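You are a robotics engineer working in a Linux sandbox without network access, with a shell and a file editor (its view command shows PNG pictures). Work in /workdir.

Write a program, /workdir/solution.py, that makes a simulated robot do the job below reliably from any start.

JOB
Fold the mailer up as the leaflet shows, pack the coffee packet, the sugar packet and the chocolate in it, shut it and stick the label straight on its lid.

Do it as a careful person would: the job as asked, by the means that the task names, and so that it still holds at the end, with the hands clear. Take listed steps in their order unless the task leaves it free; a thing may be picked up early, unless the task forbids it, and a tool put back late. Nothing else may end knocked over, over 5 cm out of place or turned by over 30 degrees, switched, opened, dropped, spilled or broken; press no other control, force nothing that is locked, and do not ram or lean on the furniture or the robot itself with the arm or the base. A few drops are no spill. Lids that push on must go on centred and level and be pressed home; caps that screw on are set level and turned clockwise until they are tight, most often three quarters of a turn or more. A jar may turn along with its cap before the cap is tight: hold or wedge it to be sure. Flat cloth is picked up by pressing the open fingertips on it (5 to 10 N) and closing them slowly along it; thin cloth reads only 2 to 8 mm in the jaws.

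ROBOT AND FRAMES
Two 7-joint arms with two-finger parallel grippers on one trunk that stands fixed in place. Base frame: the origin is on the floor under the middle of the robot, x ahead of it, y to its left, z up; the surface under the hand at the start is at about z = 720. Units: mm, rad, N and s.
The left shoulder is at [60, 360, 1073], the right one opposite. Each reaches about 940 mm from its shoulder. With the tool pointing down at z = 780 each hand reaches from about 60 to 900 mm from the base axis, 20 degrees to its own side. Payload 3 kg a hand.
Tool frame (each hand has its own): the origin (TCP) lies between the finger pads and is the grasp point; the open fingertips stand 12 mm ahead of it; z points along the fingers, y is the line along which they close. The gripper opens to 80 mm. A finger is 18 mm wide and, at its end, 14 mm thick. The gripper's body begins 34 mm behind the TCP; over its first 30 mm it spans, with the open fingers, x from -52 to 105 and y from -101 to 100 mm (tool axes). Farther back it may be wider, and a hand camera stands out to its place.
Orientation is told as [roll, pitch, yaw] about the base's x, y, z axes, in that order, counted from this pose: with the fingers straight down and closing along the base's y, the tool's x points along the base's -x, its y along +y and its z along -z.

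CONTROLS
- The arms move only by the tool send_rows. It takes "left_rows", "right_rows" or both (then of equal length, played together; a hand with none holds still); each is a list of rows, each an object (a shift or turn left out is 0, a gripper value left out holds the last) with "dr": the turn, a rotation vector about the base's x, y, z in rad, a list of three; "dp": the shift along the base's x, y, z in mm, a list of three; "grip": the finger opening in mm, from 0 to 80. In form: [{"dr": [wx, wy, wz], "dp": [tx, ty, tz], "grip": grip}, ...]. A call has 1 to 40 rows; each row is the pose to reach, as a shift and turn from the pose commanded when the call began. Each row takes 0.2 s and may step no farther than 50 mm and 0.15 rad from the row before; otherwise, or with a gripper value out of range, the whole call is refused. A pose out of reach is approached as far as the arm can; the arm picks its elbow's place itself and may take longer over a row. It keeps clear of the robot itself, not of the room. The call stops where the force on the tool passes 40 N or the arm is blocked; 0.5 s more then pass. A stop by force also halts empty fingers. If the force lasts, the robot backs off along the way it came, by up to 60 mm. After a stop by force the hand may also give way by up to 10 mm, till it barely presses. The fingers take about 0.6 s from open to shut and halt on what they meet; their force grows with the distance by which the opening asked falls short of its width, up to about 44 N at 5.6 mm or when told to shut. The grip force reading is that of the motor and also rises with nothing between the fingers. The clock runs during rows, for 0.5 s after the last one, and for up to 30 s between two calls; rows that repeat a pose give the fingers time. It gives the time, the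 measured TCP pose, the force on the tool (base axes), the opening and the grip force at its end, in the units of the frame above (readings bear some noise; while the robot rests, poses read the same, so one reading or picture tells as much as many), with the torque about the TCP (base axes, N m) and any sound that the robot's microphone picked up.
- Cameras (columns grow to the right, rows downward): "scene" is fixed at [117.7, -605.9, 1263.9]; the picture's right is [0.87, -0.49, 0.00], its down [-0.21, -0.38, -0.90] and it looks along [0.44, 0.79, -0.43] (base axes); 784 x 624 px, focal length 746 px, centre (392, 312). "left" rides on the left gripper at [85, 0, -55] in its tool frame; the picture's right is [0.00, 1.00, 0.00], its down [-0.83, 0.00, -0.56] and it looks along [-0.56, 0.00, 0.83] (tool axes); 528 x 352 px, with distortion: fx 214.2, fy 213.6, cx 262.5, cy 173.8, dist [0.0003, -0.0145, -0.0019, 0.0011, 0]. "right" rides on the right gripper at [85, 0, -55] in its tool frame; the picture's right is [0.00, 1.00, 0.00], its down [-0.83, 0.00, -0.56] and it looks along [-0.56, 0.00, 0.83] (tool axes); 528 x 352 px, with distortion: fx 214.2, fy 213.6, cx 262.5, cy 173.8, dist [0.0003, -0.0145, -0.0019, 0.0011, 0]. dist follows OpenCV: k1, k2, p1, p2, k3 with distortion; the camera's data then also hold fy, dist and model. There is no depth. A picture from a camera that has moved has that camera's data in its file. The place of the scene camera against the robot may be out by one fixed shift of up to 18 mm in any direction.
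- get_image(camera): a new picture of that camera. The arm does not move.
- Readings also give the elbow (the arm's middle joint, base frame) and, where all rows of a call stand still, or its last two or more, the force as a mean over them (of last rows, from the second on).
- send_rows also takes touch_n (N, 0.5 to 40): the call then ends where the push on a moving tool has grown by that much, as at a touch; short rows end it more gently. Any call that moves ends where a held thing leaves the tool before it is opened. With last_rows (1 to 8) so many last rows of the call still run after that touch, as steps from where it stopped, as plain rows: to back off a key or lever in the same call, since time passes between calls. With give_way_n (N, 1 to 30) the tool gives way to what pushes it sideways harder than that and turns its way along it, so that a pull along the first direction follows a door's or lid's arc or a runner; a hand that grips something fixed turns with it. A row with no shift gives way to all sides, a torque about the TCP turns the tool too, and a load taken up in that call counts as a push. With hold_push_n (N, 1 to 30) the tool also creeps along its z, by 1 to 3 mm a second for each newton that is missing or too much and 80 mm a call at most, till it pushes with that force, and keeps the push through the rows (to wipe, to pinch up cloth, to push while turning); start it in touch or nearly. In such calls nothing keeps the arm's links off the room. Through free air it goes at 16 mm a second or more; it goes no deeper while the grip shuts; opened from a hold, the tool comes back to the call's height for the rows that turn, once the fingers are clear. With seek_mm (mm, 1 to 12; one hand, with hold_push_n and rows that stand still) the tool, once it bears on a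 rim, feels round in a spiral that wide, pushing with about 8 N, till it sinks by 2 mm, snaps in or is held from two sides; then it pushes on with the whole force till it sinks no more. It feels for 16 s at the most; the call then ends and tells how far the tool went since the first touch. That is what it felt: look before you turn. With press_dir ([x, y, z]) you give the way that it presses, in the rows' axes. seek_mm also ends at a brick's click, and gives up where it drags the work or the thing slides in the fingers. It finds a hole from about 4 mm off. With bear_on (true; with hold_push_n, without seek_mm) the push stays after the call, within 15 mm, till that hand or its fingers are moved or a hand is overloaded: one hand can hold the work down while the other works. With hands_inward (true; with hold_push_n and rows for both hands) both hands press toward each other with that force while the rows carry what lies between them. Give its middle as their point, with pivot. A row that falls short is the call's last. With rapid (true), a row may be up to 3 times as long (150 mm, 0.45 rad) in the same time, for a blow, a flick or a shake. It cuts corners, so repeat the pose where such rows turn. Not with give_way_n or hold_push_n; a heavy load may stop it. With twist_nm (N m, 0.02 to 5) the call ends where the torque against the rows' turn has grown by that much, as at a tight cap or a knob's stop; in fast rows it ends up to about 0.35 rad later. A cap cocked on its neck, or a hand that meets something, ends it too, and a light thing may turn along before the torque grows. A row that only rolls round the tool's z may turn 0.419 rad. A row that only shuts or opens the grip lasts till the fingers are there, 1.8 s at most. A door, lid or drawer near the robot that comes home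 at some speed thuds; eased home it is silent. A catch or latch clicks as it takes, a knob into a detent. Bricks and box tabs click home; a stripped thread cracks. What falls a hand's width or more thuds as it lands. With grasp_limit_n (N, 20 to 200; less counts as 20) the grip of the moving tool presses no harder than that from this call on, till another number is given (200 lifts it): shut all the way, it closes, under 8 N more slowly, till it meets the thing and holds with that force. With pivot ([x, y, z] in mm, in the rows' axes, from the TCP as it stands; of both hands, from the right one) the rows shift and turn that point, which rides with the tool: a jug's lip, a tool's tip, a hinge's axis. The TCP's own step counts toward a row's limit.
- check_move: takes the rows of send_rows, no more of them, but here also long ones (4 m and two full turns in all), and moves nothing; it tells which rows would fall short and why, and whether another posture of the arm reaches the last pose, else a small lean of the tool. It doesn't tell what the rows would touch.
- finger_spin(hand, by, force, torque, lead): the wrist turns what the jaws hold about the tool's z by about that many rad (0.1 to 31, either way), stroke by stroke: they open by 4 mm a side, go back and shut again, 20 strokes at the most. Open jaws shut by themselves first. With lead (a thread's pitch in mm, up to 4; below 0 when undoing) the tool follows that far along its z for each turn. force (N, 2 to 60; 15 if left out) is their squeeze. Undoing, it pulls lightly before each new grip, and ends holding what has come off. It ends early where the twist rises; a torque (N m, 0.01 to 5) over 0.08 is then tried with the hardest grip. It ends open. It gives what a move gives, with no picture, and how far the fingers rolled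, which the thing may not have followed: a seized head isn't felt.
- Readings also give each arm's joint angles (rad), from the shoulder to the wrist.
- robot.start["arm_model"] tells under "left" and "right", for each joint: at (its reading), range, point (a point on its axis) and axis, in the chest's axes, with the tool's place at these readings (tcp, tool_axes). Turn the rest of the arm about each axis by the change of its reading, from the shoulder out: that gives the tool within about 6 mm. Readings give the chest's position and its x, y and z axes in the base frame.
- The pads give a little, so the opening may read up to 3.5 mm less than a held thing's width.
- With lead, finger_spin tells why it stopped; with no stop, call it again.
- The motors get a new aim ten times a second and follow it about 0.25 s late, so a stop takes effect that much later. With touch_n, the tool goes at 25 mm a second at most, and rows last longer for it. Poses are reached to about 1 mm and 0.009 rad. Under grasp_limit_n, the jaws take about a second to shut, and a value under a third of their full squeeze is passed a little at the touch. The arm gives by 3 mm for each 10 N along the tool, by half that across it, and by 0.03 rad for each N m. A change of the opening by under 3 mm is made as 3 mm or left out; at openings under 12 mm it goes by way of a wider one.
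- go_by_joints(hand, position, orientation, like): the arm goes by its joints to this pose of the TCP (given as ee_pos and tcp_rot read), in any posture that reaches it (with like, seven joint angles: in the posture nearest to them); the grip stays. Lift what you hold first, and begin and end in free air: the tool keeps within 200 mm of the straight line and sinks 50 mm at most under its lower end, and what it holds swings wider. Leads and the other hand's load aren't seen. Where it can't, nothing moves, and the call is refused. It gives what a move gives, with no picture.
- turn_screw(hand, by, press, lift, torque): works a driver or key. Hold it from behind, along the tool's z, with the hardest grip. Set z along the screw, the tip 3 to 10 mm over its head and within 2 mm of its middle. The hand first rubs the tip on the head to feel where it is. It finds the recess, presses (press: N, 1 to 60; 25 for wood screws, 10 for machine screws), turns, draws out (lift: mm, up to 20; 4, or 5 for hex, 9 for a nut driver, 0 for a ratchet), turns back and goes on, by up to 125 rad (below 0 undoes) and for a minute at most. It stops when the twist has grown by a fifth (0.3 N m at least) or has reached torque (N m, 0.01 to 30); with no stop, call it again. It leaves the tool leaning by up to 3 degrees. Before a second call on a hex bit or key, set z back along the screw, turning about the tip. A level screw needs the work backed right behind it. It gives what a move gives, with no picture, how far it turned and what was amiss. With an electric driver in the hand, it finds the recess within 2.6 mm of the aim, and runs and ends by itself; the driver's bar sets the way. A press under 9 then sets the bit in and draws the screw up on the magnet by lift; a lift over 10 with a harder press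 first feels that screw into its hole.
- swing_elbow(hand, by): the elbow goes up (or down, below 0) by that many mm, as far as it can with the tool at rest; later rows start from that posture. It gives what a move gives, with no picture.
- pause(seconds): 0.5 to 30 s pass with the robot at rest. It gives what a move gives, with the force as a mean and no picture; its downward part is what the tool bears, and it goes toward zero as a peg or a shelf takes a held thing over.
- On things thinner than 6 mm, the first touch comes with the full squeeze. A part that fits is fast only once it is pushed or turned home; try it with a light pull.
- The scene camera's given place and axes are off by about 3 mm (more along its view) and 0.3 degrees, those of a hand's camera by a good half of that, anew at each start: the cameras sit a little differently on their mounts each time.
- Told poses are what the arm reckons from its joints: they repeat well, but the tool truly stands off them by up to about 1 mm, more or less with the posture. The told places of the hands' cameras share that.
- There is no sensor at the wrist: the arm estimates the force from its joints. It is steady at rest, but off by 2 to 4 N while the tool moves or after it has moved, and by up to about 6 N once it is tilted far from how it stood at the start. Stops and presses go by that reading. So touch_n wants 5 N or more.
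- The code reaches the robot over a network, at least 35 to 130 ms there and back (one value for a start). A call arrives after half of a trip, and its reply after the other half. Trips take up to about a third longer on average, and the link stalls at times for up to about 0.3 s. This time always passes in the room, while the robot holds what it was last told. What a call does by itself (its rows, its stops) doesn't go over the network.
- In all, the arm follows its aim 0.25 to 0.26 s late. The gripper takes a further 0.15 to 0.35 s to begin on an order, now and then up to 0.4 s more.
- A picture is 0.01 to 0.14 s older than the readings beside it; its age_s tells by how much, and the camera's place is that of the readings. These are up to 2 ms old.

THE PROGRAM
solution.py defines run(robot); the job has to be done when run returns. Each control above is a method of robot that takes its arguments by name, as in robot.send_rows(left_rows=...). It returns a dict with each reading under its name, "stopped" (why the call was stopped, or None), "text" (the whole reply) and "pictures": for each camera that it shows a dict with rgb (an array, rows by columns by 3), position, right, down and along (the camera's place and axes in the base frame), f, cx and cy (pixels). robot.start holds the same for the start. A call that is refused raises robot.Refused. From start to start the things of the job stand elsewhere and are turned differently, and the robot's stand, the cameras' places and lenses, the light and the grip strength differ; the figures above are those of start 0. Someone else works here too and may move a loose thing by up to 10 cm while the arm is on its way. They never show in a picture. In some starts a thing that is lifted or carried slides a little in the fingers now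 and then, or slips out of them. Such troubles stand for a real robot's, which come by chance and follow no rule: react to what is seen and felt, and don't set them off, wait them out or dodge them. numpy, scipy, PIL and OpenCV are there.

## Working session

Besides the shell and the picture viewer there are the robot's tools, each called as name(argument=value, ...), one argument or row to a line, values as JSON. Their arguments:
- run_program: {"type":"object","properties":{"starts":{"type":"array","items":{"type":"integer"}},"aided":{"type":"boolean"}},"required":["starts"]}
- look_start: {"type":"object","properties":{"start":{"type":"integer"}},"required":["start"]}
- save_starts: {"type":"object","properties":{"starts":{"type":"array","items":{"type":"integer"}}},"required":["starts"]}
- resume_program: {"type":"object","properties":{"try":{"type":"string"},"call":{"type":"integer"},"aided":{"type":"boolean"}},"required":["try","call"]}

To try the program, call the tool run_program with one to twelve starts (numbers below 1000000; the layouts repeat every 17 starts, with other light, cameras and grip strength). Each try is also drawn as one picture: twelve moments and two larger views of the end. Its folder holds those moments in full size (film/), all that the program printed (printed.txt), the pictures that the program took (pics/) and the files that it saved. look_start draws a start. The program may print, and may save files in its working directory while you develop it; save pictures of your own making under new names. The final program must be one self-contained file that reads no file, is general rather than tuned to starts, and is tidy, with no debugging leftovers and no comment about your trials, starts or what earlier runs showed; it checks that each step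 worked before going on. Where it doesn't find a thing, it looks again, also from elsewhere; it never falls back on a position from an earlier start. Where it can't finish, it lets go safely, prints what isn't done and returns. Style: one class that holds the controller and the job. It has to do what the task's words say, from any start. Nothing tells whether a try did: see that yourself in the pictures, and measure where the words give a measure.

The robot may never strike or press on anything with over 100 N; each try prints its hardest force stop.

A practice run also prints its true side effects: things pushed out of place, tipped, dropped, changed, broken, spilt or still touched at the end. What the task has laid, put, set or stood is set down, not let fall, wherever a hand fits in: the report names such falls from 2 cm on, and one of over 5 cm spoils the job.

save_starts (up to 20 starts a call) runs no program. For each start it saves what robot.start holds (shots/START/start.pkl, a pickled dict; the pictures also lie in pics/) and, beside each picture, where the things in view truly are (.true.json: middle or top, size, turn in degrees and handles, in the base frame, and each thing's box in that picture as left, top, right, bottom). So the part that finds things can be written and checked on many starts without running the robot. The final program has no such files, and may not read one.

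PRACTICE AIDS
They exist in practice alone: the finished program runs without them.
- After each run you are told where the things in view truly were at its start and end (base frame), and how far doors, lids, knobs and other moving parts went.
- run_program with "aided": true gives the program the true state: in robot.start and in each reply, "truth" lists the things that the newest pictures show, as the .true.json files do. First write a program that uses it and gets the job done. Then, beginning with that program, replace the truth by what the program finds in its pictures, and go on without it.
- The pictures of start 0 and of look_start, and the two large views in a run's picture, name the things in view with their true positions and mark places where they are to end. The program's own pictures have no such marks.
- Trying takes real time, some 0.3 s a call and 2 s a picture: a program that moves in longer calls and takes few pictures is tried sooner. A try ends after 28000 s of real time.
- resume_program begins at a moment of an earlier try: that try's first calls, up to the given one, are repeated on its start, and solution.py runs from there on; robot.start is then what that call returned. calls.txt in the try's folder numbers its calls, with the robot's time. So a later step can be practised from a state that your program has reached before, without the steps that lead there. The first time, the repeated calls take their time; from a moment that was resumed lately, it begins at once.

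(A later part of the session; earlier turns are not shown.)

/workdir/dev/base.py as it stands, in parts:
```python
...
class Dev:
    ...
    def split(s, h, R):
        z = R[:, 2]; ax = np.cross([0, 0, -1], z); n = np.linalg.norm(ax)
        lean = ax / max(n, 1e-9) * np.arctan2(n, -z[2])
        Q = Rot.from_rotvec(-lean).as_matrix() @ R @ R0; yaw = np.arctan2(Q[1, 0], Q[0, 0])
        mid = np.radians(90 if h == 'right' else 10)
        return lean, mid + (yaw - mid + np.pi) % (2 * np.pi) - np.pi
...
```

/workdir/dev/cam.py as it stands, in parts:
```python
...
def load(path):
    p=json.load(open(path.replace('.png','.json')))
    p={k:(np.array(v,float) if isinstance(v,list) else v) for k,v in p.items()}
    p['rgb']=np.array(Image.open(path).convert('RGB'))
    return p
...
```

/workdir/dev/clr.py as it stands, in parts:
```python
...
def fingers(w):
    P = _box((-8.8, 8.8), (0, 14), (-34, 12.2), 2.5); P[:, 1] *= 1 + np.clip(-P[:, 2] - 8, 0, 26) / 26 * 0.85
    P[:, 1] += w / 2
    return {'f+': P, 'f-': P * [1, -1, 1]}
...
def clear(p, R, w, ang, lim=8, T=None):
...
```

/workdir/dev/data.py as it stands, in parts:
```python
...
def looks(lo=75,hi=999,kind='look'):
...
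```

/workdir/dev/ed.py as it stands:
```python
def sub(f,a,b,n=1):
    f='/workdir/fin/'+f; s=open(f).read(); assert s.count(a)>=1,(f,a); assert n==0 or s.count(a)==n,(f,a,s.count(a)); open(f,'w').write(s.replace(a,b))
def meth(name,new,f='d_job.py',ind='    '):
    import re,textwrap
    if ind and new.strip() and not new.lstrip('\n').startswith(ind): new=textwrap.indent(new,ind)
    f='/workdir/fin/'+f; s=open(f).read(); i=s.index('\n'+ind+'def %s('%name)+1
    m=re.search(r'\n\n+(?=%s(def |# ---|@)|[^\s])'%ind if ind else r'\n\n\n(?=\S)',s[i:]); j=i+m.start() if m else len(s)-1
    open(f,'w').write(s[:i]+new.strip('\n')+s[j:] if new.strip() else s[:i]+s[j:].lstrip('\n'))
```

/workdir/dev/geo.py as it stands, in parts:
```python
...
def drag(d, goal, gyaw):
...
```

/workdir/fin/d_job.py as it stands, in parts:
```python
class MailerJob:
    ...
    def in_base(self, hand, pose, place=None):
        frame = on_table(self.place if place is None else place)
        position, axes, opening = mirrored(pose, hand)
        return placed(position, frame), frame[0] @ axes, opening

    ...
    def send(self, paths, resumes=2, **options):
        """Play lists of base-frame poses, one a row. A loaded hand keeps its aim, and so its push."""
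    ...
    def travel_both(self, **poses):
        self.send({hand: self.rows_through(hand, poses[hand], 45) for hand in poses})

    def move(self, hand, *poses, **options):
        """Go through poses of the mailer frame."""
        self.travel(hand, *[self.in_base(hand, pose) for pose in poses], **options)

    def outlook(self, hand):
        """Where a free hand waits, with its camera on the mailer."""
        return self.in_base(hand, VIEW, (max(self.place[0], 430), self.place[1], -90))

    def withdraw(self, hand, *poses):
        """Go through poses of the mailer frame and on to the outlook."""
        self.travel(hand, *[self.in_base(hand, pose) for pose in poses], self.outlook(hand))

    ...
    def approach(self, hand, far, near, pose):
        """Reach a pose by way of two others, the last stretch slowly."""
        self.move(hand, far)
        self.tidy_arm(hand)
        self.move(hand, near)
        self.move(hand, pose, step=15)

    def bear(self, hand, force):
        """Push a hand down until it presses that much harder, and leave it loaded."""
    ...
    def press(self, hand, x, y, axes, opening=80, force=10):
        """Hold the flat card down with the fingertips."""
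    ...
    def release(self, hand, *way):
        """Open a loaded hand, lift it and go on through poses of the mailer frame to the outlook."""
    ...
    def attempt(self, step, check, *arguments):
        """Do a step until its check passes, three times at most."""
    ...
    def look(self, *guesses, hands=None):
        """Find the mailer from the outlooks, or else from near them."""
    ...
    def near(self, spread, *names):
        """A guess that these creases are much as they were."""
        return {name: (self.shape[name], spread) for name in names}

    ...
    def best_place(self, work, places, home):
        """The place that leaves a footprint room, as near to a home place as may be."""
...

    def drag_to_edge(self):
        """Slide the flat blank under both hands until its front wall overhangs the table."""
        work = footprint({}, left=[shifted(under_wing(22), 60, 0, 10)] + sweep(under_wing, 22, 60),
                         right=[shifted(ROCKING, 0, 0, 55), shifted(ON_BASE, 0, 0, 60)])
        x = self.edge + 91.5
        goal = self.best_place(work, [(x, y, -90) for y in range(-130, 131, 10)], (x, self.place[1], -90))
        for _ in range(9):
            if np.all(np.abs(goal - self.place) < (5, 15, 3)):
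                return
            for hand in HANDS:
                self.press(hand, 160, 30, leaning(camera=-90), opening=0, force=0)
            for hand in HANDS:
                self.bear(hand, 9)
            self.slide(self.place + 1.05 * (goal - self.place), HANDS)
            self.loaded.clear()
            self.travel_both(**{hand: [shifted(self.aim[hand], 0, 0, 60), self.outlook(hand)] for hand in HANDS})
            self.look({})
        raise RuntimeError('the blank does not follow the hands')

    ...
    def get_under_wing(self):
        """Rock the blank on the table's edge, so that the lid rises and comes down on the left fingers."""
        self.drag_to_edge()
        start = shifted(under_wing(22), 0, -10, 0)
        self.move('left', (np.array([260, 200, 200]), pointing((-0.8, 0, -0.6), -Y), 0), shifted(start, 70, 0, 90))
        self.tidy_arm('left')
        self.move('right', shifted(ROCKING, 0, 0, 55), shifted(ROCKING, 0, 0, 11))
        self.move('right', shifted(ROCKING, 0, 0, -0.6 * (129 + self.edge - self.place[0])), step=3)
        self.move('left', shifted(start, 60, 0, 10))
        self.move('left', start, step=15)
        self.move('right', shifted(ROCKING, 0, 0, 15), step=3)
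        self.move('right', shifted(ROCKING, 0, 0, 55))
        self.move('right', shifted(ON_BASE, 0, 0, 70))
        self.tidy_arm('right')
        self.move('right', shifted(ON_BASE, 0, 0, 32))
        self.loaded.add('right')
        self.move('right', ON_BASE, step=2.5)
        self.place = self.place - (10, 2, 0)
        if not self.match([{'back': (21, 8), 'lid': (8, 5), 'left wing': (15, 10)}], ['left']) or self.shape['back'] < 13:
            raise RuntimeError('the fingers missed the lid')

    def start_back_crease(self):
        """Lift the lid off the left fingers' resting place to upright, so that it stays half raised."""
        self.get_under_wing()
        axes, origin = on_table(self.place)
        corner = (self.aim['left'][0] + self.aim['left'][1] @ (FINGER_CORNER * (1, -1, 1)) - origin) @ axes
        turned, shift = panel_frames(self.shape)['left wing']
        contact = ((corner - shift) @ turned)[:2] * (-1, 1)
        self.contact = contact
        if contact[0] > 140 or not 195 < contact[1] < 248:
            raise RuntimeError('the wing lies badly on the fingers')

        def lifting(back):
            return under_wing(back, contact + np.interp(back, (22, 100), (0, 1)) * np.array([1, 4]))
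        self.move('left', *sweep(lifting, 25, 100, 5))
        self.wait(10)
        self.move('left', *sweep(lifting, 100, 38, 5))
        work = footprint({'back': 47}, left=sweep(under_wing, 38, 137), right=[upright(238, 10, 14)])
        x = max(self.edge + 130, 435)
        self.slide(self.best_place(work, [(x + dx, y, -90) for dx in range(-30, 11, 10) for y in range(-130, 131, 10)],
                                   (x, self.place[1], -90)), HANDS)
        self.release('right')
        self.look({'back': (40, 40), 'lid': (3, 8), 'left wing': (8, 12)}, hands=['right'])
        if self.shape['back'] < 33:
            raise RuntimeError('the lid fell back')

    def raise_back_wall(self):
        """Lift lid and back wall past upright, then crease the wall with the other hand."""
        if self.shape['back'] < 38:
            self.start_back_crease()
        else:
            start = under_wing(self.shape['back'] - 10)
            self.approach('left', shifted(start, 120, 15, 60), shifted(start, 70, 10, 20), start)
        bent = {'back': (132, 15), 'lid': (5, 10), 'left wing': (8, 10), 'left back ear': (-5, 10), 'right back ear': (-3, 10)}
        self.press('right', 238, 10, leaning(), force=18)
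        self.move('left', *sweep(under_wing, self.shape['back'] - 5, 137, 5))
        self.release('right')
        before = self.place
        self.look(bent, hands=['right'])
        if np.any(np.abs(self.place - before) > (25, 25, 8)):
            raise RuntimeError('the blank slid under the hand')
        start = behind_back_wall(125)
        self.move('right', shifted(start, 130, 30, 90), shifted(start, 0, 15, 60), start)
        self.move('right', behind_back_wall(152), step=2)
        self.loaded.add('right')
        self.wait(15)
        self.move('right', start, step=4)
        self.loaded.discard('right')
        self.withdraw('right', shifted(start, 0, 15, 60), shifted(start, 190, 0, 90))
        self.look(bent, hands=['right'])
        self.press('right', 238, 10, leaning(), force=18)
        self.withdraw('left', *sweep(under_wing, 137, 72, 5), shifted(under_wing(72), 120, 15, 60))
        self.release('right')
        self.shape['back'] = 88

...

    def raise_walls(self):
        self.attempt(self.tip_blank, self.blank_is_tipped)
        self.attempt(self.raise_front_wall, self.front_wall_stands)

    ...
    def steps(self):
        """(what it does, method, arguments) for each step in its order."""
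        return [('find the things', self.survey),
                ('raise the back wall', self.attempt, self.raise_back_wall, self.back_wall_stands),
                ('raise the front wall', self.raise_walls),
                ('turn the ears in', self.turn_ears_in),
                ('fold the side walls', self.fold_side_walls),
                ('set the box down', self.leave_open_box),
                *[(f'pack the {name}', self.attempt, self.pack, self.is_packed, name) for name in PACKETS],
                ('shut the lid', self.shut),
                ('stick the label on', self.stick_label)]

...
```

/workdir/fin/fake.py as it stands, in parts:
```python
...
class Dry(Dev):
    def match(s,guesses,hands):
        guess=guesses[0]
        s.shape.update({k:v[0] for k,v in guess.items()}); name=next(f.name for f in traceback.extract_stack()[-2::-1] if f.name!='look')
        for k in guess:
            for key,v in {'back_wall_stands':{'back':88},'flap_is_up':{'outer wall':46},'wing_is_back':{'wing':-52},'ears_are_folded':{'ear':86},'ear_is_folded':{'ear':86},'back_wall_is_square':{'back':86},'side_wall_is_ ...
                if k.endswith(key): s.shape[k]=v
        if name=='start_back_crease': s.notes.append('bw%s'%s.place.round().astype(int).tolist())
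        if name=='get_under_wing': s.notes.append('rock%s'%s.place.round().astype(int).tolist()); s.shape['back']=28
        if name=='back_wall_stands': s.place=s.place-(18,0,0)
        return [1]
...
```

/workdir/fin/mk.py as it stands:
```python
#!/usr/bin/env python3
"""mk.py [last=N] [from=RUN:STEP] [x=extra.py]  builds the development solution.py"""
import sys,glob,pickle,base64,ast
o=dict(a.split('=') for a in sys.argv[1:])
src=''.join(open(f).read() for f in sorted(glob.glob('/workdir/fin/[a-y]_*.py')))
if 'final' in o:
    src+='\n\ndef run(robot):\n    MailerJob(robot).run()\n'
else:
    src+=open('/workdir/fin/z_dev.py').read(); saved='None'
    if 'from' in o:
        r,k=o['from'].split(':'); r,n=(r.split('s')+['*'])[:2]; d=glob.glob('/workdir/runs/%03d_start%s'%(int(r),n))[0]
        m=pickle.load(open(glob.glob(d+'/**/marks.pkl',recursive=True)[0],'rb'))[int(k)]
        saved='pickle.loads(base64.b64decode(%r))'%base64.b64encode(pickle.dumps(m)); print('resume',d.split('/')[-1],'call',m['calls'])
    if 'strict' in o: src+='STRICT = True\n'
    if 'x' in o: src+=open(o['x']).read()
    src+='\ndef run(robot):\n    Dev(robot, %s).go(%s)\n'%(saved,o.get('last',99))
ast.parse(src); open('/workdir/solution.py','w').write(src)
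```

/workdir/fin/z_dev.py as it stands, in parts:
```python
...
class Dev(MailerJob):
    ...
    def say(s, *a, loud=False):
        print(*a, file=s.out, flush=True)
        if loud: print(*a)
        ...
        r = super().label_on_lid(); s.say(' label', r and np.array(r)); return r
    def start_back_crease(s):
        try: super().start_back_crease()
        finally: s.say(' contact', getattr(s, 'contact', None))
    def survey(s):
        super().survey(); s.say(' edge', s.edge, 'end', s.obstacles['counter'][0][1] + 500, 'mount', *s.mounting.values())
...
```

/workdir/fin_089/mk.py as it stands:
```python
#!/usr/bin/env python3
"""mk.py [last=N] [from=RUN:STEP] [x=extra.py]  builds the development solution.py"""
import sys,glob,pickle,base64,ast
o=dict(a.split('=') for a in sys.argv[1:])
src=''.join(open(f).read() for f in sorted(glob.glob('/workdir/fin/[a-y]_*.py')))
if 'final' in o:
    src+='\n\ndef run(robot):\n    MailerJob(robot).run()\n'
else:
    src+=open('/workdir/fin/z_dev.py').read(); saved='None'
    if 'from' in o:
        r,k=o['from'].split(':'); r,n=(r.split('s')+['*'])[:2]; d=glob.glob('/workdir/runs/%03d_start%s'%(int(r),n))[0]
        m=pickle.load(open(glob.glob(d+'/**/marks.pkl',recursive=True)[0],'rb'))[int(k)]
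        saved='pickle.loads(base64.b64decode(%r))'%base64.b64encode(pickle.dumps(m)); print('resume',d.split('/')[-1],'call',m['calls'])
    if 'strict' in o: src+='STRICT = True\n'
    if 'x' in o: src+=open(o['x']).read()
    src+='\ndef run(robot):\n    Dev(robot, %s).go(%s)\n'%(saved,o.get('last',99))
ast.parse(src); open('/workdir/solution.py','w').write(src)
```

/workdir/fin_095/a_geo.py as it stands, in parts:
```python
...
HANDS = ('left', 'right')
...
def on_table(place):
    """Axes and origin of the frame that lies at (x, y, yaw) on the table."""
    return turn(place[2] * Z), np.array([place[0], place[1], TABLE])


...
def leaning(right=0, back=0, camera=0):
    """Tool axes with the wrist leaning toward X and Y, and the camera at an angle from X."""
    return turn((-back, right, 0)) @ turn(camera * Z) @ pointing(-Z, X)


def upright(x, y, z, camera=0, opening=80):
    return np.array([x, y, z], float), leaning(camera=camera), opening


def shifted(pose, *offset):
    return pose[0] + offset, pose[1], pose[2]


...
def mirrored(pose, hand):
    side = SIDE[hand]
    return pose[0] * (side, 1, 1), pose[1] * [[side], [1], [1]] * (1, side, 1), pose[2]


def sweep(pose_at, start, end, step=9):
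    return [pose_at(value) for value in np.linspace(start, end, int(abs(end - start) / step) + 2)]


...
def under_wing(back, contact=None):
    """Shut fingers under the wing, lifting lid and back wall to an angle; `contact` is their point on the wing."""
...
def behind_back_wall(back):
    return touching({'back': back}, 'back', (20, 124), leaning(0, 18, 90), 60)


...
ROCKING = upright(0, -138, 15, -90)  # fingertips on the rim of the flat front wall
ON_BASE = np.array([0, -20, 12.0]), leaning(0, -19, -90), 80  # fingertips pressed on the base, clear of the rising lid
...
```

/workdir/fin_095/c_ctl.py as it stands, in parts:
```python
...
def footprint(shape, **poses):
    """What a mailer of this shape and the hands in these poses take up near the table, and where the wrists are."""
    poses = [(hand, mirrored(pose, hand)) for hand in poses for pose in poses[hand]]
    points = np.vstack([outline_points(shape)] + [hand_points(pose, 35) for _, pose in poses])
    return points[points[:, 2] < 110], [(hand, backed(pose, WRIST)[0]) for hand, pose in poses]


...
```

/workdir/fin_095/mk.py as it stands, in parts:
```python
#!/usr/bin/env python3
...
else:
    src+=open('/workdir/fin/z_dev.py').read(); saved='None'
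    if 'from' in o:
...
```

resume_program(
  try="095_start0",
  call=289,
  aided=true,
)

```text
start 0: the program ran to its end; ended at 725 s after 70 calls; force stops 0; side effects: parcel front is still touched; picture: runs/103_start0/film.png
truly, at the start (base frame, mm): mailer middle [459.0, 109.0, 721.0], turned -54.0 degrees; coffee packet middle [476.0, 484.0, 738.0], turned -85.0 degrees; mailer inside top [462.0, 111.0, 723.0], turned -54.0 degrees; sugar packet middle [564.0, 487.0, 737.0], turned -90.0 degrees; chocolate middle [652.0, 490.0, 736.0], turned -86.0 degrees; label middle [600.0, -202.0, 795.0], turned -71.0 degrees; mailer front wall middle [373.0, 48.0, 721.0], turned to 0.0 degrees (shut 90.0, open 0.0); mailer left back ear middle [464.0, 281.0, 721.0], turned to 0.0 degrees (shut 90.0, open 0.0); mailer left lid wing middle [557.0, 333.0, 721.0], turned to 0.0 degrees (shut 90.0, open 0.0); mailer right front ear middle [454.0, -62.0, 721.0], turned to -0.0 degrees (shut 90.0, open 0.0); order board middle [571.0, 487.0, 735.0], turned -88.0 degrees; mailer left inner wall middle [328.0, 291.0, 721.0], turned to 0.0 degrees (shut 90.0, open 0.0); mailer right outer wall middle [543.0, -9.0, 721.0], turned to 0.0 degrees (shut 90.0, open 0.0); mailer left wall top middle [351.0, 259.0, 721.0], turned to 0.0 degrees (shut 90.0, open 0.0); mailer left outer wall middle [374.0, 227.0, 721.0], turned to 0.0 degrees (shut 90.0, open 0.0); mailer left front ear middle [294.0, 159.0, 721.0], turned to -0.0 degrees (shut 90.0, open 0.0)
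truly, at the end (base frame, mm): mailer middle [430.0, 134.0, 721.0], turned -95.0 degrees; coffee packet middle [476.0, 484.0, 738.0], turned -85.0 degrees; sugar packet middle [564.0, 487.0, 737.0], turned -90.0 degrees; chocolate middle [652.0, 490.0, 736.0], turned -86.0 degrees; label middle [600.0, -202.0, 795.0], turned -71.0 degrees; mailer left front ear middle [401.0, 244.0, 757.0], turned to 86.5 degrees (shut 90.0, open 0.0); mailer front wall middle [361.0, 140.0, 758.0], turned to 89.8 degrees (shut 90.0, open 0.0); mailer left outer wall middle [441.0, 279.0, 722.0], turned to 0.2 degrees (shut 90.0, open 0.0); mailer left back ear middle [481.0, 238.0, 761.0], turned to 85.6 degrees (shut 90.0, open 0.0); mailer back wall middle [503.0, 128.0, 758.0], turned to 82.4 degrees (shut 90.0, open 0.0); mailer left inner wall middle [448.0, 358.0, 722.0], turned to -0.0 degrees (shut 90.0, open 0.0); mailer right front ear middle [383.0, 31.0, 757.0], turned to 87.1 degrees (shut 90.0, open 0.0); mailer lid middle [516.0, 127.0, 861.0], turned to 0.8 degrees (shut 90.0, open 0.0); mailer right lid wing middle [528.0, 12.0, 859.0], turned to -51.5 degrees (shut 90.0, open 0.0); mailer right inner wall middle [420.0, 13.0, 799.0], turned to 70.7 degrees (shut 90.0, open 0.0); mailer right back ear middle [464.0, 22.0, 761.0], turned to 82.1 degrees (shut 90.0, open 0.0)
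truly, parts that move: mailer front wall turns from 90 (shut) to 0 (open) degrees: 0 at the start, 0 to 89.9 on the way, 89.8 at the end; mailer left back ear turns from 90 (shut) to 0 (open) degrees: 0 at the start, 0 to 85.6 on the way, 85.6 at the end; mailer left lid wing turns from 90 (shut) to 0 (open) degrees: 0 at the start, 0 to 0 on the way, 0 at the end; mailer right front ear turns from 90 (shut) to 0 (open) degrees: -0 at the start, -0 to 90 on the way, 87.1 at the end; mailer left inner wall turns from 90 (shut) to 0 (open) degrees: 0 at the start, 0 to 0 on the way, -0 at the end; mailer right outer wall turns from 90 (shut) to 0 (open) degrees: 0 at the start, 0 to 90.4 on the way, 50.9 at the end; mailer left wall top turns from 90 (shut) to 0 (open) degrees: 0 at the start, 0 to 0.1 on the way, 0.1 at the end; mailer left outer wall turns from 90 (shut) to 0 (open) degrees: 0 at the start, 0 to 0.4 on the way, 0.2 at the end
False {'back': 83, 'lid': 0, 'tuck': 0, 'ROW': 50, 'RWT': 34, 'RIW': 40, 'RBE': 82, 'base': 0}
 see push88 c269 [430.6 133.8 -94.5] roll-0 back=87 lid=1 tuck=-0 RBE=85 base=0 [ 2 -1 10] [ 0 -1 -1]
      w 0.0 z 271.0 clicks 0
 see rest c272 [430.5 133.9 -94.5] roll-0 back=83 lid=1 tuck=-0 RBE=82 base=0 [-1  0 12] [ 0 -2  0]
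      w 0.0 z 256.9 clicks 0
 see push91 c275 [430.4 133.9 -94.5] roll-0 back=90 lid=1 tuck=-0 RBE=87 base=-0 [ 0 -1 12] [-1 -2  0]
      w 0.0 z 270.8 clicks 0
 see rest c278 [430.4 133.9 -94.5] roll-0 back=82 lid=1 tuck=-0 RBE=82 base=0 [ 0 -2 11] [-1 -2 -2]
      w 0.0 z 256.4 clicks 0
 see push94 c281 [430.3 133.8 -94.6] roll-0 back=92 lid=3 tuck=-0 ROW=48 RWT=36 RIW=37 base=-0 [ 1 -1 10] [ 0 -1 -1]
      w 0.0 z 270.1 clicks 0
 see rest c284 [430.4 133.8 -94.5] roll-0 back=82 lid=1 tuck=-0 RBE=82 base=0 [-1 -1 13] [ 0 -2  0]
      w 0.0 z 256.7 clicks 0
 see push97 c287 [430.  133.7 -94.6] roll-0 back=92 lid=8 tuck=1 ROW=49 RWT=36 RIW=37 RBE=89 base=-0 [ 2 -3  9] [ 1 -2 -2]
      w 0.0 z 268.8 clicks 0
 see rest c290 [430.4 133.8 -94.5] roll-0 back=83 lid=1 tuck=1 RBE=82 base=0 [ 1 -2  9] [-1 -1 -2]
      w 0.0 z 257.4 clicks 0
False {'back': 83, 'lid': 0, 'tuck': 0, 'ROW': 48, 'RWT': 34, 'RIW': 39, 'RBE': 82, 'base': 0}
 see straddle_side_wall c305 [430.7 134.2 -94.2] roll0 back=80 lid=1 ROW=90 RWT=51 RIW=90 RBE=92 base=0 [-1  0 12] [-1 -4  4]
      w 41.4 z 50.5 clicks 0
 see pinch_side_wall c310 [429.9 135.2 -94.6] roll0 back=83 lid=1 ROW=90 RWT=58 RIW=122 RBE=90 base=0 [-2  6 14] [ 0 -5  3]
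      w 8.8 z 46.4 clicks 0
False {'back': 83, 'lid': 0, 'tuck': 0, 'ROW': 50, 'RWT': 34, 'RIW': 66, 'RBE': 82, 'base': 0}
DONE
```

```bash
cd /workdir; export OMP_NUM_THREADS=1 OPENBLAS_NUM_THREADS=1; cd fin; ./mk.py; cd ..; cat > dev/v2.py <<'E'
exec(open('/workdir/dev/data.py').read())
from collections import defaultdict
D=defaultdict(list)
for e in looks(86,95):
    if e['name'] in('raise_back_wall','start_back_crease','back_wall_stands','blank_is_tipped','front_wall_stands','wing_is_back','back_wall_is_square'):
        s=e['true_shape']; D[e['id'].split(':')[0]].append('%s %.1f/%.0f'%(e['name'][:3]+e['name'][-3:],s.get('back',-1),s.get('lid',0)))
for k,v in D.items(): print(k,' | '.join(v))
E
python dev/v2.py | cut -c1-220; for n in 0 16 3; do python - <<E
import pickle,numpy as np
L=pickle.load(open('/workdir/runs/095_start$n/log.pkl','rb'))
for e in L:
    if e['kind']=='move' and e['where'].startswith('raise_back') and 'right' in e['hands'] and e['right_ee_pos'][2]<790 and e['right_ee_pos'][2]>745: print($n,e['call'],e['where'],e['right_ee_pos'],e['right_contact_force'])
E
done
```

```text
086s7 raiall 94.1/-13
088s7 raiall 135.3/6 | raiall 131.7/2 | bacnds 84.5/1 | blaped 68.5/-0 | fronds 65.8/-0 | winack 83.2/0 | winack 83.5/-0 | bacare 84.5/1
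089s0 bacnds 28.0/-1 | raiall 27.5/0 | bacnds 27.2/1 | bacnds 22.9/-0
089s1 bacnds 24.0/-1 | bacnds 24.0/-1 | bacnds 27.3/-1
089s10 raiall 135.4/6 | raiall 130.9/2 | bacnds 83.9/1 | blaped 68.0/1 | fronds 65.5/-0 | winack 83.0/-0 | winack 83.2/0 | bacare 83.7/0
089s12 raiall 136.0/7 | raiall 133.7/2 | bacnds 85.9/1 | blaped 69.2/1 | fronds 66.5/-0 | winack 84.9/0 | winack 83.4/1 | bacare 85.7/1 | bacare 85.8/1
089s3 raiall 134.9/5 | raiall 130.1/2 | bacnds 83.6/1 | blaped 68.0/1 | fronds 65.3/-0 | winack 82.7/0 | winack 82.9/0 | bacare 83.4/0
089s4 raiall 84.7/-0 | bacnds 43.3/1
089s5 bacnds 15.2/-2 | raiall 25.0/-0 | raiall 25.0/-0 | bacnds 24.9/0 | bacnds 25.9/-0
089s6 bacnds 23.3/38 | bacnds 26.1/44 | bacnds 26.4/44
089s9 bacnds 7.3/-2
094s0 staase 44.7/0 | raiall 135.3/6 | raiall 131.3/2 | bacnds 84.1/1
094s4 staase 44.3/0
095s0 staase 45.0/-0 | raiall 134.5/5 | raiall 127.2/2 | bacnds 82.8/1 | blaped 68.2/-0 | fronds 64.3/0 | winack 81.5/0 | winack 81.3/0 | bacare 82.6/1
095s1 staase 46.0/-0 | raiall 132.8/5 | raiall 125.9/2 | bacnds 83.8/1 | blaped 67.7/-0 | fronds 65.9/-0 | winack 82.9/-0 | winack 83.0/-0 | bacare 83.5/0 | bacare 83.9/1
095s12 staase 34.3/-0 | raiall 134.8/5 | raiall 128.6/2 | bacnds 84.3/1 | blaped 68.4/1 | fronds 65.8/-0 | winack 83.4/-0 | winack 83.2/0 | bacare 84.1/0 | bacare 84.3/1
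095s14 staase 44.3/-0 | raiall 135.7/6 | raiall 132.4/2 | bacnds 85.8/1 | blaped 69.2/1 | fronds 66.3/-0 | winack 83.3/1 | winack 84.9/5 | bacare 85.3/4
095s15 bacnds 42.3/-0 | raiall 135.5/6 | raiall 132.4/2 | bacnds 85.7/1 | blaped 69.0/1 | fronds 66.8/-0 | winack 84.5/0 | winack 84.7/0 | bacare 85.5/0
095s16 bacnds 46.9/-0 | raiall 132.1/4 | raiall 124.7/2 | bacnds 83.7/1 | blaped 68.1/1 | fronds 65.0/-0 | winack 82.6/0 | winack 82.2/0 | bacare 81.0/1 | bacare 83.9/1
095s3 staase 38.1/-0 | raiall 131.1/4 | raiall 122.5/1 | bacnds 80.9/1 | blaped 67.7/1 | fronds 64.7/-0 | winack 82.4/0 | winack 82.6/0 | bacare 83.0/0
095s4 bacnds 51.1/0 | raiall 96.6/-19 | bacnds 56.1/-21 | raiall 133.8/-1 | raiall 135.6/-8 | bacnds 81.6/-11 | blaped 66.3/-11 | fronds 64.2/-11 | fronds 65.9/-15 | winack 81.7/-11 | winack 81.3/-11 | bacare 82.0/-11 | 
095s5 staase 45.6/-0 | raiall 135.4/6 | raiall 130.8/2 | bacnds 83.8/1 | blaped 67.6/1 | fronds 65.5/-0 | winack 83.0/0 | winack 82.9/0 | bacare 83.4/0
095s6 bacnds 49.1/0 | bacnds 49.2/0 | bacnds 49.2/0
0 100 raise_back_wall:1115 [426.8, -112.7, 746.0] [-1.7, -2.1, -2.0]
0 111 raise_back_wall:1123 [454.0, 108.8, 776.1] [-0.2, -2.0, -1.3]
0 112 raise_back_wall:1124 [436.4, 107.1, 763.9] [0.5, -3.3, 13.7]
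0 114 raise_back_wall:1126 [435.0, 107.0, 762.3] [-1.3, -2.9, 10.8]
0 115 raise_back_wall:1127 [451.9, 108.5, 770.2] [-2.8, -1.0, -0.6]
0 123 raise_back_wall:1131 [439.2, -110.1, 745.9] [0.1, -2.3, -1.3]
16 116 raise_back_wall:1115 [366.1, -191.2, 745.5] [0.5, -0.2, 0.3]
16 131 raise_back_wall:1123 [399.7, 35.1, 775.8] [0.2, 1.5, -0.2]
16 132 raise_back_wall:1124 [381.9, 33.4, 764.0] [6.2, 0.8, 11.4]
16 134 raise_back_wall:1126 [380.4, 33.4, 761.7] [3.0, 0.8, 7.2]
16 135 raise_back_wall:1127 [397.1, 34.0, 770.8] [-0.8, 0.8, -0.7]
16 143 raise_back_wall:1131 [388.7, -186.2, 746.0] [0.1, 0.7, 0.7]
3 103 raise_back_wall:1115 [480.3, -183.1, 745.8] [2.0, 0.4, 1.9]
3 118 raise_back_wall:1123 [486.4, 46.7, 776.3] [1.2, 0.7, 0.6]
3 119 raise_back_wall:1124 [469.8, 41.4, 764.5] [6.7, 0.9, 12.6]
3 121 raise_back_wall:1126 [468.5, 41.0, 762.7] [3.3, 0.3, 10.0]
3 122 raise_back_wall:1127 [483.5, 44.6, 769.4] [1.2, -0.1, -0.7]
3 130 raise_back_wall:1131 [502.5, -172.3, 746.6] [2.2, 0.5, 2.1]
```

```bash
cd /workdir/fin; PYTHONPATH=/workdir/dev python - <<'E'
from ed import *
meth('slide','')
meth('drag_to_edge','''def drag(self, work, x, slack):
    """Slide the blank under both hands to within `slack` of a place, x mm ahead, that leaves a footprint room."""
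    goal = self.best_place(work, [(x, y, -90) for y in range(-130, 131, 10)], (x, self.place[1], -90))
    for _ in range(9):
        if np.all(np.abs(goal - self.place) < slack):
            return
        for hand in HANDS:
            self.press(hand, 160, np.interp(self.shape['back'], (50, 80), (30, 0)), leaning(camera=-90), opening=0, force=0)
        for hand in HANDS:
            self.bear(hand, 9)
        way = 1.05 * (goal - self.place)
        length = np.linalg.norm(way[:2]) + 2.8 * abs(way[2])
        places = self.place + np.linspace(0, min(1, 200 / length), int(min(200, length) / 6) + 2)[1:, None] * way
        axes, origin = on_table(self.place)
        poses = {hand: mirrored(((self.aim[hand][0] - origin) @ axes, axes.T @ self.aim[hand][1], None), hand) for hand in HANDS}
        self.send({hand: [self.in_base(hand, poses[hand], place) for place in places] for hand in HANDS})
        self.place = places[-1]
        self.loaded.clear()
        self.travel_both(**{hand: [shifted(self.aim[hand], 0, 0, 60), self.outlook(hand)] for hand in HANDS})
        self.look(self.near(8, 'back'))
    raise RuntimeError('the blank does not follow the hands')
''')
sub('d_job.py','''        """Rock the blank on the table's edge, so that the lid rises and comes down on the left fingers."""
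        self.drag_to_edge()
''','''        """Rock the blank on the table's edge, so that the lid rises and comes down on the left fingers."""
        work = footprint({}, left=[shifted(under_wing(22), 60, 0, 10)] + sweep(under_wing, 22, 60),
                         right=[shifted(ROCKING, 0, 0, 55), shifted(ON_BASE, 0, 0, 60)])
        self.drag(work, self.edge + 91.5, (5, 15, 3))
''')
s=open('d_job.py').read()
i=s.index("        self.move('left', *sweep(lifting, 100, 38, 5))"); j=s.index("        bent = {'back'")
s=s[:i]+'''        self.withdraw('left', *sweep(lifting, 100, 32, 5), shifted(lifting(32), 60, 0, 5), shifted(lifting(32), 120, 15, 60))
        self.release('right')

    def lid_is_raised(self):
        self.look({'back': (30, 34), 'lid': (2, 8), 'left wing': (6, 12)})
        return self.shape['back'] > 33

    def raise_back_wall(self):
        """Lift lid and back wall past upright, then crease the wall with the other hand."""
        work = footprint(self.shape, left=sweep(under_wing, 33, 137), right=[upright(238, 10, 14)])
        self.drag(work, max(self.place[0], 435), (25, 15, 4))
        start = under_wing(self.shape['back'] - 10)
        self.approach('left', shifted(start, 120, 15, 60), shifted(start, 70, 10, 20), start)
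'''+s[j:]
s=s.replace("        self.contact = contact\n","").replace("behind_back_wall(152)","behind_back_wall(161)")
s=s.replace("('raise the back wall', self.attempt, self.raise_back_wall, self.back_wall_stands),","('raise the back wall', self.raise_back),")
s=s.replace("    def raise_walls(self):\n","""    def raise_back(self):
        self.attempt(self.start_back_crease, self.lid_is_raised)
        self.attempt(self.raise_back_wall, self.back_wall_stands)

    def raise_front(self):
""").replace("self.raise_walls","self.raise_front")
open('d_job.py','w').write(s)
sub('z_dev.py','''    def start_back_crease(s):
        try: super().start_back_crease()
        finally: s.say(' contact', getattr(s, 'contact', None))
''','')
sub('fake.py',"{'back_wall_stands':","{'lid_is_raised':{'back':46},'back_wall_stands':")
sub('fake.py',"name=='start_back_crease'","name=='raise_back_wall'")
E
./mk.py; export OMP_NUM_THREADS=1 OPENBLAS_NUM_THREADS=1; LAST=2 python fake.py 0 4 6 15 16 3 2>&1 | cut -c1-200; cd ..; for n in 3 15 5 14 12; do echo == $n; sed -n '/^#5/,$p' runs/095_start$n/dev.txt | cut -c1-190; done
```

```text
DONE
0 2s 190 126 rock[369, 108, -92] bw[438, 131, -90] bw[438, 131, -90] r[481, 120, -90]:21 
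    {}
DONE
4 3s 187 124 rock[318, -71, -90] bw[441, -28, -90] bw[441, -28, -90] l[470, -70, -85]:21 
    {'get_under_wing:1071r W': 285, 'raise_back_wall:1114r C': 0, 'raise_back_wall:1116r C': 0, 'raise_back_wall:1130r C': 0, 'raise_back_wall:1132r C': 0}
DONE
6 5s 188 125 rock[315, -52, -90] bw[441, -39, -90] bw[441, -39, -90] l[450, -40, -95]:8 
    {'get_under_wing:1071r W': 297, 'raise_back_wall:1114r C': 4, 'raise_back_wall:1116r C': 4, 'raise_back_wall:1130r C': 4, 'raise_back_wall:1132r C': 4}
DONE
15 2s 188 119 rock[320, 87, -90] bw[441, 111, -90] bw[441, 111, -90] r[460, 60, -95]:21 
    {}
DONE
16 2s 189 124 rock[318, 38, -89] bw[441, 72, -90] bw[441, 72, -90] r[470, 60, -90]:27 
    {}
DONE
3 2s 168 105 rock[418, 28, -89] bw[418, 28, -89] bw[418, 28, -89] r[469, 10, -90]:44 
    {}
== 3
#5 c369
 leave_open_box c381 [469  -1 -90] e[-0.4  0.8 -0.2] q0.75 
#6 c381
 find coffee packet [597.4 493.8 748. ] e[-0.6  0.8  0.  -0.1]
 find coffee packet [597.1 492.6 748. ] e[-0.9 -0.4  0.  -0.3]
 pack c394 [468  -1 -90] e[-0.7  1.6 -0.2] q0.77 
#7 c401
 find sugar packet [681.6 459.3 746. ] e[2.6 1.3 0.  0. ]
 find sugar packet [677.8 457.5 746. ] e[-1.2 -0.5  0.  -0.6]
 pack c412 [468  -1 -90] e[-0.9  1.7 -0.2] q0.79 
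#8 c419
 find chocolate [765.1 423.7 745. ] e[ 5.1  0.7  0.5 -0. ]
 find chocolate [758.1 421.9 745. ] e[-1.9 -1.1  0.5 -0.5]
 pack c430 [468   0 -90] e[-1.   1.9 -0.4] q0.83 
#9 c437
 shut c446 [473  -2 -93] e[-0.5  1.1 -0.2] q0.82 
 wing_is_in c468 [473  -1 -92] e[-0.9  0.4  0.1] q0.87 LW=87
   HANDGAP 6 steady:1046
   HANDGAP 6 steady:1046
   HANDGAP 6 steady:1047
   HANDGAP 6 let_go_of_side_wall:1055
   HANDGAP 6 let_go_of_side_wall:1057
 wing_is_in c487 [473   0 -92] e[-1.4  2.2 -0.3] q0.83 RW=85
   HANDGAP 5 fold_tuck:1339
   HANDGAP 6 fold_tuck:1340
   HANDGAP 5 fold_tuck:1341
 tuck_is_bent c502 [474  -2 -92] e[-0.1  0.2  0.1] q0.91 tuck=64 lid=2
 lid_is_shut c512 [458   0 -92] e[-2.4  0.9 -0.1] q0.78 lid=86(91)
  CHECK c512 lid_is_shut ()
 lid_is_shut c520 [458   0 -93] e[-2.5  1.1 -0.2] q0.78 lid=85(91)
  CHECK c520 lid_is_shut ()
 lid_is_shut c528 [458   0 -93] e[-2.5  0.9 -0.2] q0.78 lid=86(91)
  CHECK c528 lid_is_shut ()
FAIL #9 it did not stay as it should [('shut', 1383), ('attempt', 1574), ('attempt', 871)]
== 15
#5 c349
 leave_open_box c361 [469  -2 -90] e[-0.6  0.8 -0. ] q0.77 
#6 c361
 find coffee packet [450.9 453.1 748. ] e[-1.1 -0.9  0.   0.3]
 find coffee packet [451.3 454.9 748. ] e[-0.7  0.9  0.  -0.2]
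  TROUBLE c374 stopped in row 11 (left hand): the held thing left the tool; the commanded pose is now the measured one [('pack', 1302)]
  CHECK c382 is_packed ('coffee packet',)
 find coffee packet [440.  324.2 740. ] e[15.  -1.8  0.  -0.4]
 find coffee packet [423.3 325.4 740. ] e[-1.7 -0.6  0.  -0.6]
 find coffee packet [424.2 325.3 740. ] e[-0.8 -0.7  0.  -0.8]
   heard: thud pack:1302
  TROUBLE c394 stopped in row 2 (left hand): the held thing left the tool; the commanded pose is now the measured one [('pack', 1302)]
  CHECK c402 is_packed ('coffee packet',)
 find coffee packet [456.8 316.9 740. ] e[-2.2 -0.1  0.   0. ]
 find coffee packet [457.7 316.6 740. ] e[-1.3 -0.4  0.  -0.3]
 pack c413 [468   0 -90] e[-1.6  2.   0.1] q0.80 
#7 c420
 find sugar packet [539.1 453.3 746. ] e[-0.9 -0.7  0.   0.7]
 find sugar packet [539.3 455.6 746. ] e[-0.7  1.6  0.   0.3]
  TROUBLE c429 stopped in row 3 (left hand): the held thing left the tool; the commanded pose is now the measured one [('pack', 1299)]
  CHECK c437 is_packed ('sugar packet',)
 find sugar packet [539.2 462.  746. ] e[-0.8 -1.   0.   0.1]
 find sugar packet [540.  463.9 746. ] e[ 0.   0.9  0.  -0.4]
   heard: thud pack:1302
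  TROUBLE c449 stopped in row 3 (left hand): the held thing left the tool; the commanded pose is now the measured one [('pack', 1302)]
  CHECK c457 is_packed ('sugar packet',)
 find sugar packet [538.  448.5 746. ] e[-1.  -0.5  0.  -0.2]
 find sugar packet [537.8 450.9 746. ] e[-1.2  1.9  0.  -0.4]
 pack c471 [468  -1 -90] e[-1.7  1.8  0.1] q0.77 
#8 c478
 find chocolate [627.7 453.1 745. ] e[-0.3 -0.9  0.5 -0.3]
 find chocolate [627.8 455.6 745. ] e[-0.2  1.6  0.5 -0.1]
 pack c490 [468  -1 -90] e[-1.7  1.8  0.1] q0.84 
#9 c497
 shut c503 [469  -2 -90] e[-0.4  0.7 -0.1] q0.83 
 wing_is_in c520 [470  -2 -90] e[-0.1 -0.4  0.2] q0.79 LW=89(86)
   HANDGAP 7 steady:1046
   HANDGAP 6 steady:1046
   HANDGAP 5 steady:1047
   HANDGAP 6 let_go_of_side_wall:1055
   HANDGAP 7 let_go_of_side_wall:1057
 wing_is_in c539 [468  -1 -90] e[-1.1  1.4 -0.2] q0.84 RW=88
   HANDGAP 6 fold_tuck:1339
   HANDGAP 6 fold_tuck:1340
   HANDGAP 6 fold_tuck:1341
 tuck_is_bent c554 [469  -3 -90] e[-0.3 -0.1  0.1] q0.86 tuck=65 lid=-0
 lid_is_shut c565 [456  -2 -90] e[-2.2  0.6 -0.1] q0.80 lid=86(91)
  CHECK c565 lid_is_shut ()
 lid_is_shut c573 [456  -3 -90] e[-1.8  0.2 -0.3] q0.79 lid=86(91)
  CHECK c573 lid_is_shut ()
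 lid_is_shut c581 [456  -2 -90] e[-2.1  0.5 -0.2] q0.81 lid=86(91)
  CHECK c581 lid_is_shut ()
FAIL #9 it did not stay as it should [('shut', 1383), ('attempt', 1574), ('attempt', 871)]
== 5
#5 c395
 leave_open_box c408 [469  -2 -90] e[-0.5  0.5  0.1] q0.78 
#6 c408
 find coffee packet [570.8 335.9 748. ] e[-1.2 -1.1  0.   0.2]
 find coffee packet [570.8 338.  748. ] e[-1.2  1.   0.   0.2]
 pack c421 [469  -1 -90] e[-0.2  1.7 -0. ] q0.74 
#7 c428
 find sugar packet [657.2 317.5 746. ] e[-0.8 -1.5  0.   0.1]
 find sugar packet [656.9 321.1 746. ] e[-1.1  2.1  0.   0.3]
 pack c439 [470  -1 -90] e[ 0.2  1.8 -0.1] q0.74 
#8 c446
 find chocolate [743.3 300.  745. ] e[-0.7 -1.   0.5  0.2]
 find chocolate [743.4 303.2 745. ] e[-0.6  2.2  0.5  0.1]
 pack c458 [469   0 -90] e[-0.   2.1 -0.1] q0.78 
#9 c465
 shut c471 [469  -2 -90] e[-0.4  0.3  0. ] q0.83 
 wing_is_in c488 [469  -3 -90] e[-0.2 -0.8  0.5] q0.85 LW=88
   HANDGAP 6 steady:1046
   HANDGAP 5 steady:1046
   HANDGAP 6 steady:1047
   HANDGAP 6 let_go_of_side_wall:1055
   HANDGAP 7 let_go_of_side_wall:1057
 wing_is_in c507 [470   0 -89] e[-0.7  2.1 -0.1] q0.85 RW=87
   HANDGAP 5 fold_tuck:1339
   HANDGAP 5 fold_tuck:1340
   HANDGAP 5 fold_tuck:1341
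 tuck_is_bent c522 [470  -3 -89] e[-0.3 -0.4  0.2] q0.93 tuck=65 lid=-0
 lid_is_shut c533 [460  -2 -90] e[-2.5  0.9  0.1] q0.84 lid=87(91)
#10 c533
 find label [ 667.3 -430.5  795. ] e[-1.7  0.5  0.  -0.6]
 find label [ 671.4 -430.2  795. ] e[ 2.4  0.8  0.  -0.3]
 lay_label c545 [459  -3 -90] e[-2.9  0.  -0.3] q0.81 
 label_on_lid c559 [461  -2 -91] e[-2.3  1.1  0.1] q0.81 
 label [19.8 -0.2  0.2]
 label_on_lid c562 [461  -2 -91] e[-2.3  1.   0.1] q0.82 
 label [19.8 -0.2  0.3]
 lid_is_shut c579 [461  -2 -90] e[-2.   0.8  0.2] q0.81 lid=86(91)
DONE
== 14
#5 c363
 leave_open_box c376 [469  -1 -90] e[-1.6  0.1 -0.5] q0.82 
#6 c376
 find coffee packet [635.4 475.6 748. ] e[-0.6 -2.4  0.  -0.4]
 find coffee packet [635.3 477.2 748. ] e[-0.7 -0.8  0.  -0.1]
 pack c389 [469   0 -90] e[-1.8  1.1 -0.4] q0.82 
#7 c396
 find sugar packet [655.8 391.3 746. ] e[-0.2 -0.7  0.   0.9]
 find sugar packet [655.9 391.5 746. ] e[-0.1 -0.5  0.  -0.2]
 pack c408 [469   0 -91] e[-1.7  1.  -0.5] q0.82 
#8 c415
 find chocolate [676.  304.2 745. ] e[-0.  -2.8  0.5  0.2]
 find chocolate [676.4 305.8 745. ] e[ 0.4 -1.2  0.5 -0. ]
 pack c427 [469   0 -90] e[-1.9  1.5 -0.4] q0.85 
   heard: thud pack:1304
  TROUBLE c428 stopped in row 3 (left hand): the held thing left the tool; the commanded pose is now the measured one [('pack', 1304)]
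  CHECK c435 is_packed ('chocolate',)
 find chocolate [460.2 253.3 737. ] e[-0.8 -1.7  0.5 -1.4]
 find chocolate [457.5 254.4 737. ] e[-3.5 -0.6  0.5 -1.4]
 pack c447 [469   0 -90] e[-1.7  1.1 -0.4] q0.87 
#9 c454
 shut c460 [470  -1 -91] e[-1.5 -0.2 -0.5] q0.87 
 wing_is_in c477 [471  -2 -91] e[-1.1 -2.2 -0.3] q0.86 LW=72
  CHECK c477 wing_is_in ('left',)
 wing_is_in c486 [472  -2 -91] e[-1.5 -1.8 -0.2] q0.85 LW=83(81)
   HANDGAP 7 steady:1046
   HANDGAP 6 steady:1046
   HANDGAP 6 steady:1047
   HANDGAP 6 let_go_of_side_wall:1055
   HANDGAP 6 let_go_of_side_wall:1057
 wing_is_in c505 [471  -1 -91] e[-2.2  1.1 -0.1] q0.83 RW=85
   HANDGAP 5 fold_tuck:1339
   HANDGAP 6 fold_tuck:1340
   HANDGAP 5 fold_tuck:1341
 tuck_is_bent c519 [470  -4 -91] e[-2.  -1.6 -0.2] q0.92 tuck=64 lid=2
 lid_is_shut c529 [459  -1 -93] e[-3.1  0.5 -0.2] q0.83 lid=86(91)
#10 c529
 find label [ 621.4 -365.7  795. ] e[-3.6 -0.7  0.  -0.4]
 find label [ 623.9 -365.7  795. ] e[-1.1 -0.7  0.  -0.4]
 lay_label c542 [458  -2 -93] e[-4.  -0.2 -0.7] q0.84 
 label_on_lid c556 [458  -2 -93] e[-3.4  0.1 -0.1] q0.83 
 label [16.7  0.2 -0. ]
 label_on_lid c559 [458  -2 -93] e[-3.5  0.2 -0.2] q0.83 
 label [16.8  0.2  0.4]
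 lid_is_shut c576 [459  -1 -93] e[-3.1  0.5 -0.2] q0.84 lid=86(91)
DONE
== 12
#5 c351
 leave_open_box c367 [470   3 -90] e[-0.4  0.9  0. ] q0.64 
#6 c367
 find coffee packet [498.7 542.9 748. ] e[-1.3 -1.1  0.   1. ]
 find coffee packet [499.  543.8 748. ] e[-1.  -0.2  0.   0.5]
 pack c381 [471   4 -90] e[ 0.7  2.4 -0.1] q0.59 
#7 c388
 find sugar packet [585.7 525.7 746. ] e[-0.3 -0.3  0.   0.6]
 find sugar packet [514.4 546.3 746. ] e[ 0.4 -0.7  0.   0.3]
 find sugar packet [513.7 547.2 746. ] e[-0.3  0.2  0.   0.2]
   heard: thud pack:1302
  TROUBLE c400 stopped in row 6 (left hand): the held thing left the tool; the commanded pose is now the measured one [('pack', 1302)]
  CHECK c407 is_packed ('sugar packet',)
 find sugar packet [487.7 435.7 738. ] e[-1.3  0.7 -4.  -1.2]
 find sugar packet [489.6 433.8 738. ] e[ 0.6 -1.2 -4.  -1.5]
 pack c421 [472   4 -90] e[ 1.1  2.  -0.1] q0.60 
#8 c428
 find chocolate [672.5 507.9 745. ] e[ 0.5 -1.1  0.5  0.4]
 find chocolate [671.7 510.8 745. ] e[-0.3  1.8  0.5  0.4]
 pack c440 [472   5 -90] e[ 1.5  3.1 -0.2] q0.65 
#9 c447
 shut c453 [470   3 -90] e[-0.   1.1  0. ] q0.74 
  TROUBLE c459 the jaws missed the side wall [('fold_wing', 1321), ('steady', 1047)]
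 wing_is_in c467 [476   5 -90] e[-0.7  1.1 -0.2] q0.72 LW=-54
  CHECK c467 wing_is_in ('left',)
  TROUBLE c473 the jaws missed the side wall [('fold_wing', 1321), ('steady', 1047)]
 wing_is_in c481 [477   7 -90] e[-1.1  1.6 -0.2] q0.75 LW=-54
  CHECK c481 wing_is_in ('left',)
  TROUBLE c487 the jaws missed the side wall [('fold_wing', 1321), ('steady', 1047)]
 wing_is_in c495 [478   9 -90] e[-0.9  1.2 -0.2] q0.76 LW=-54
  CHECK c495 wing_is_in ('left',)
FAIL #9 the jaws missed the side wall [('shut', 1381), ('attempt', 1574), ('attempt', 871)]
```

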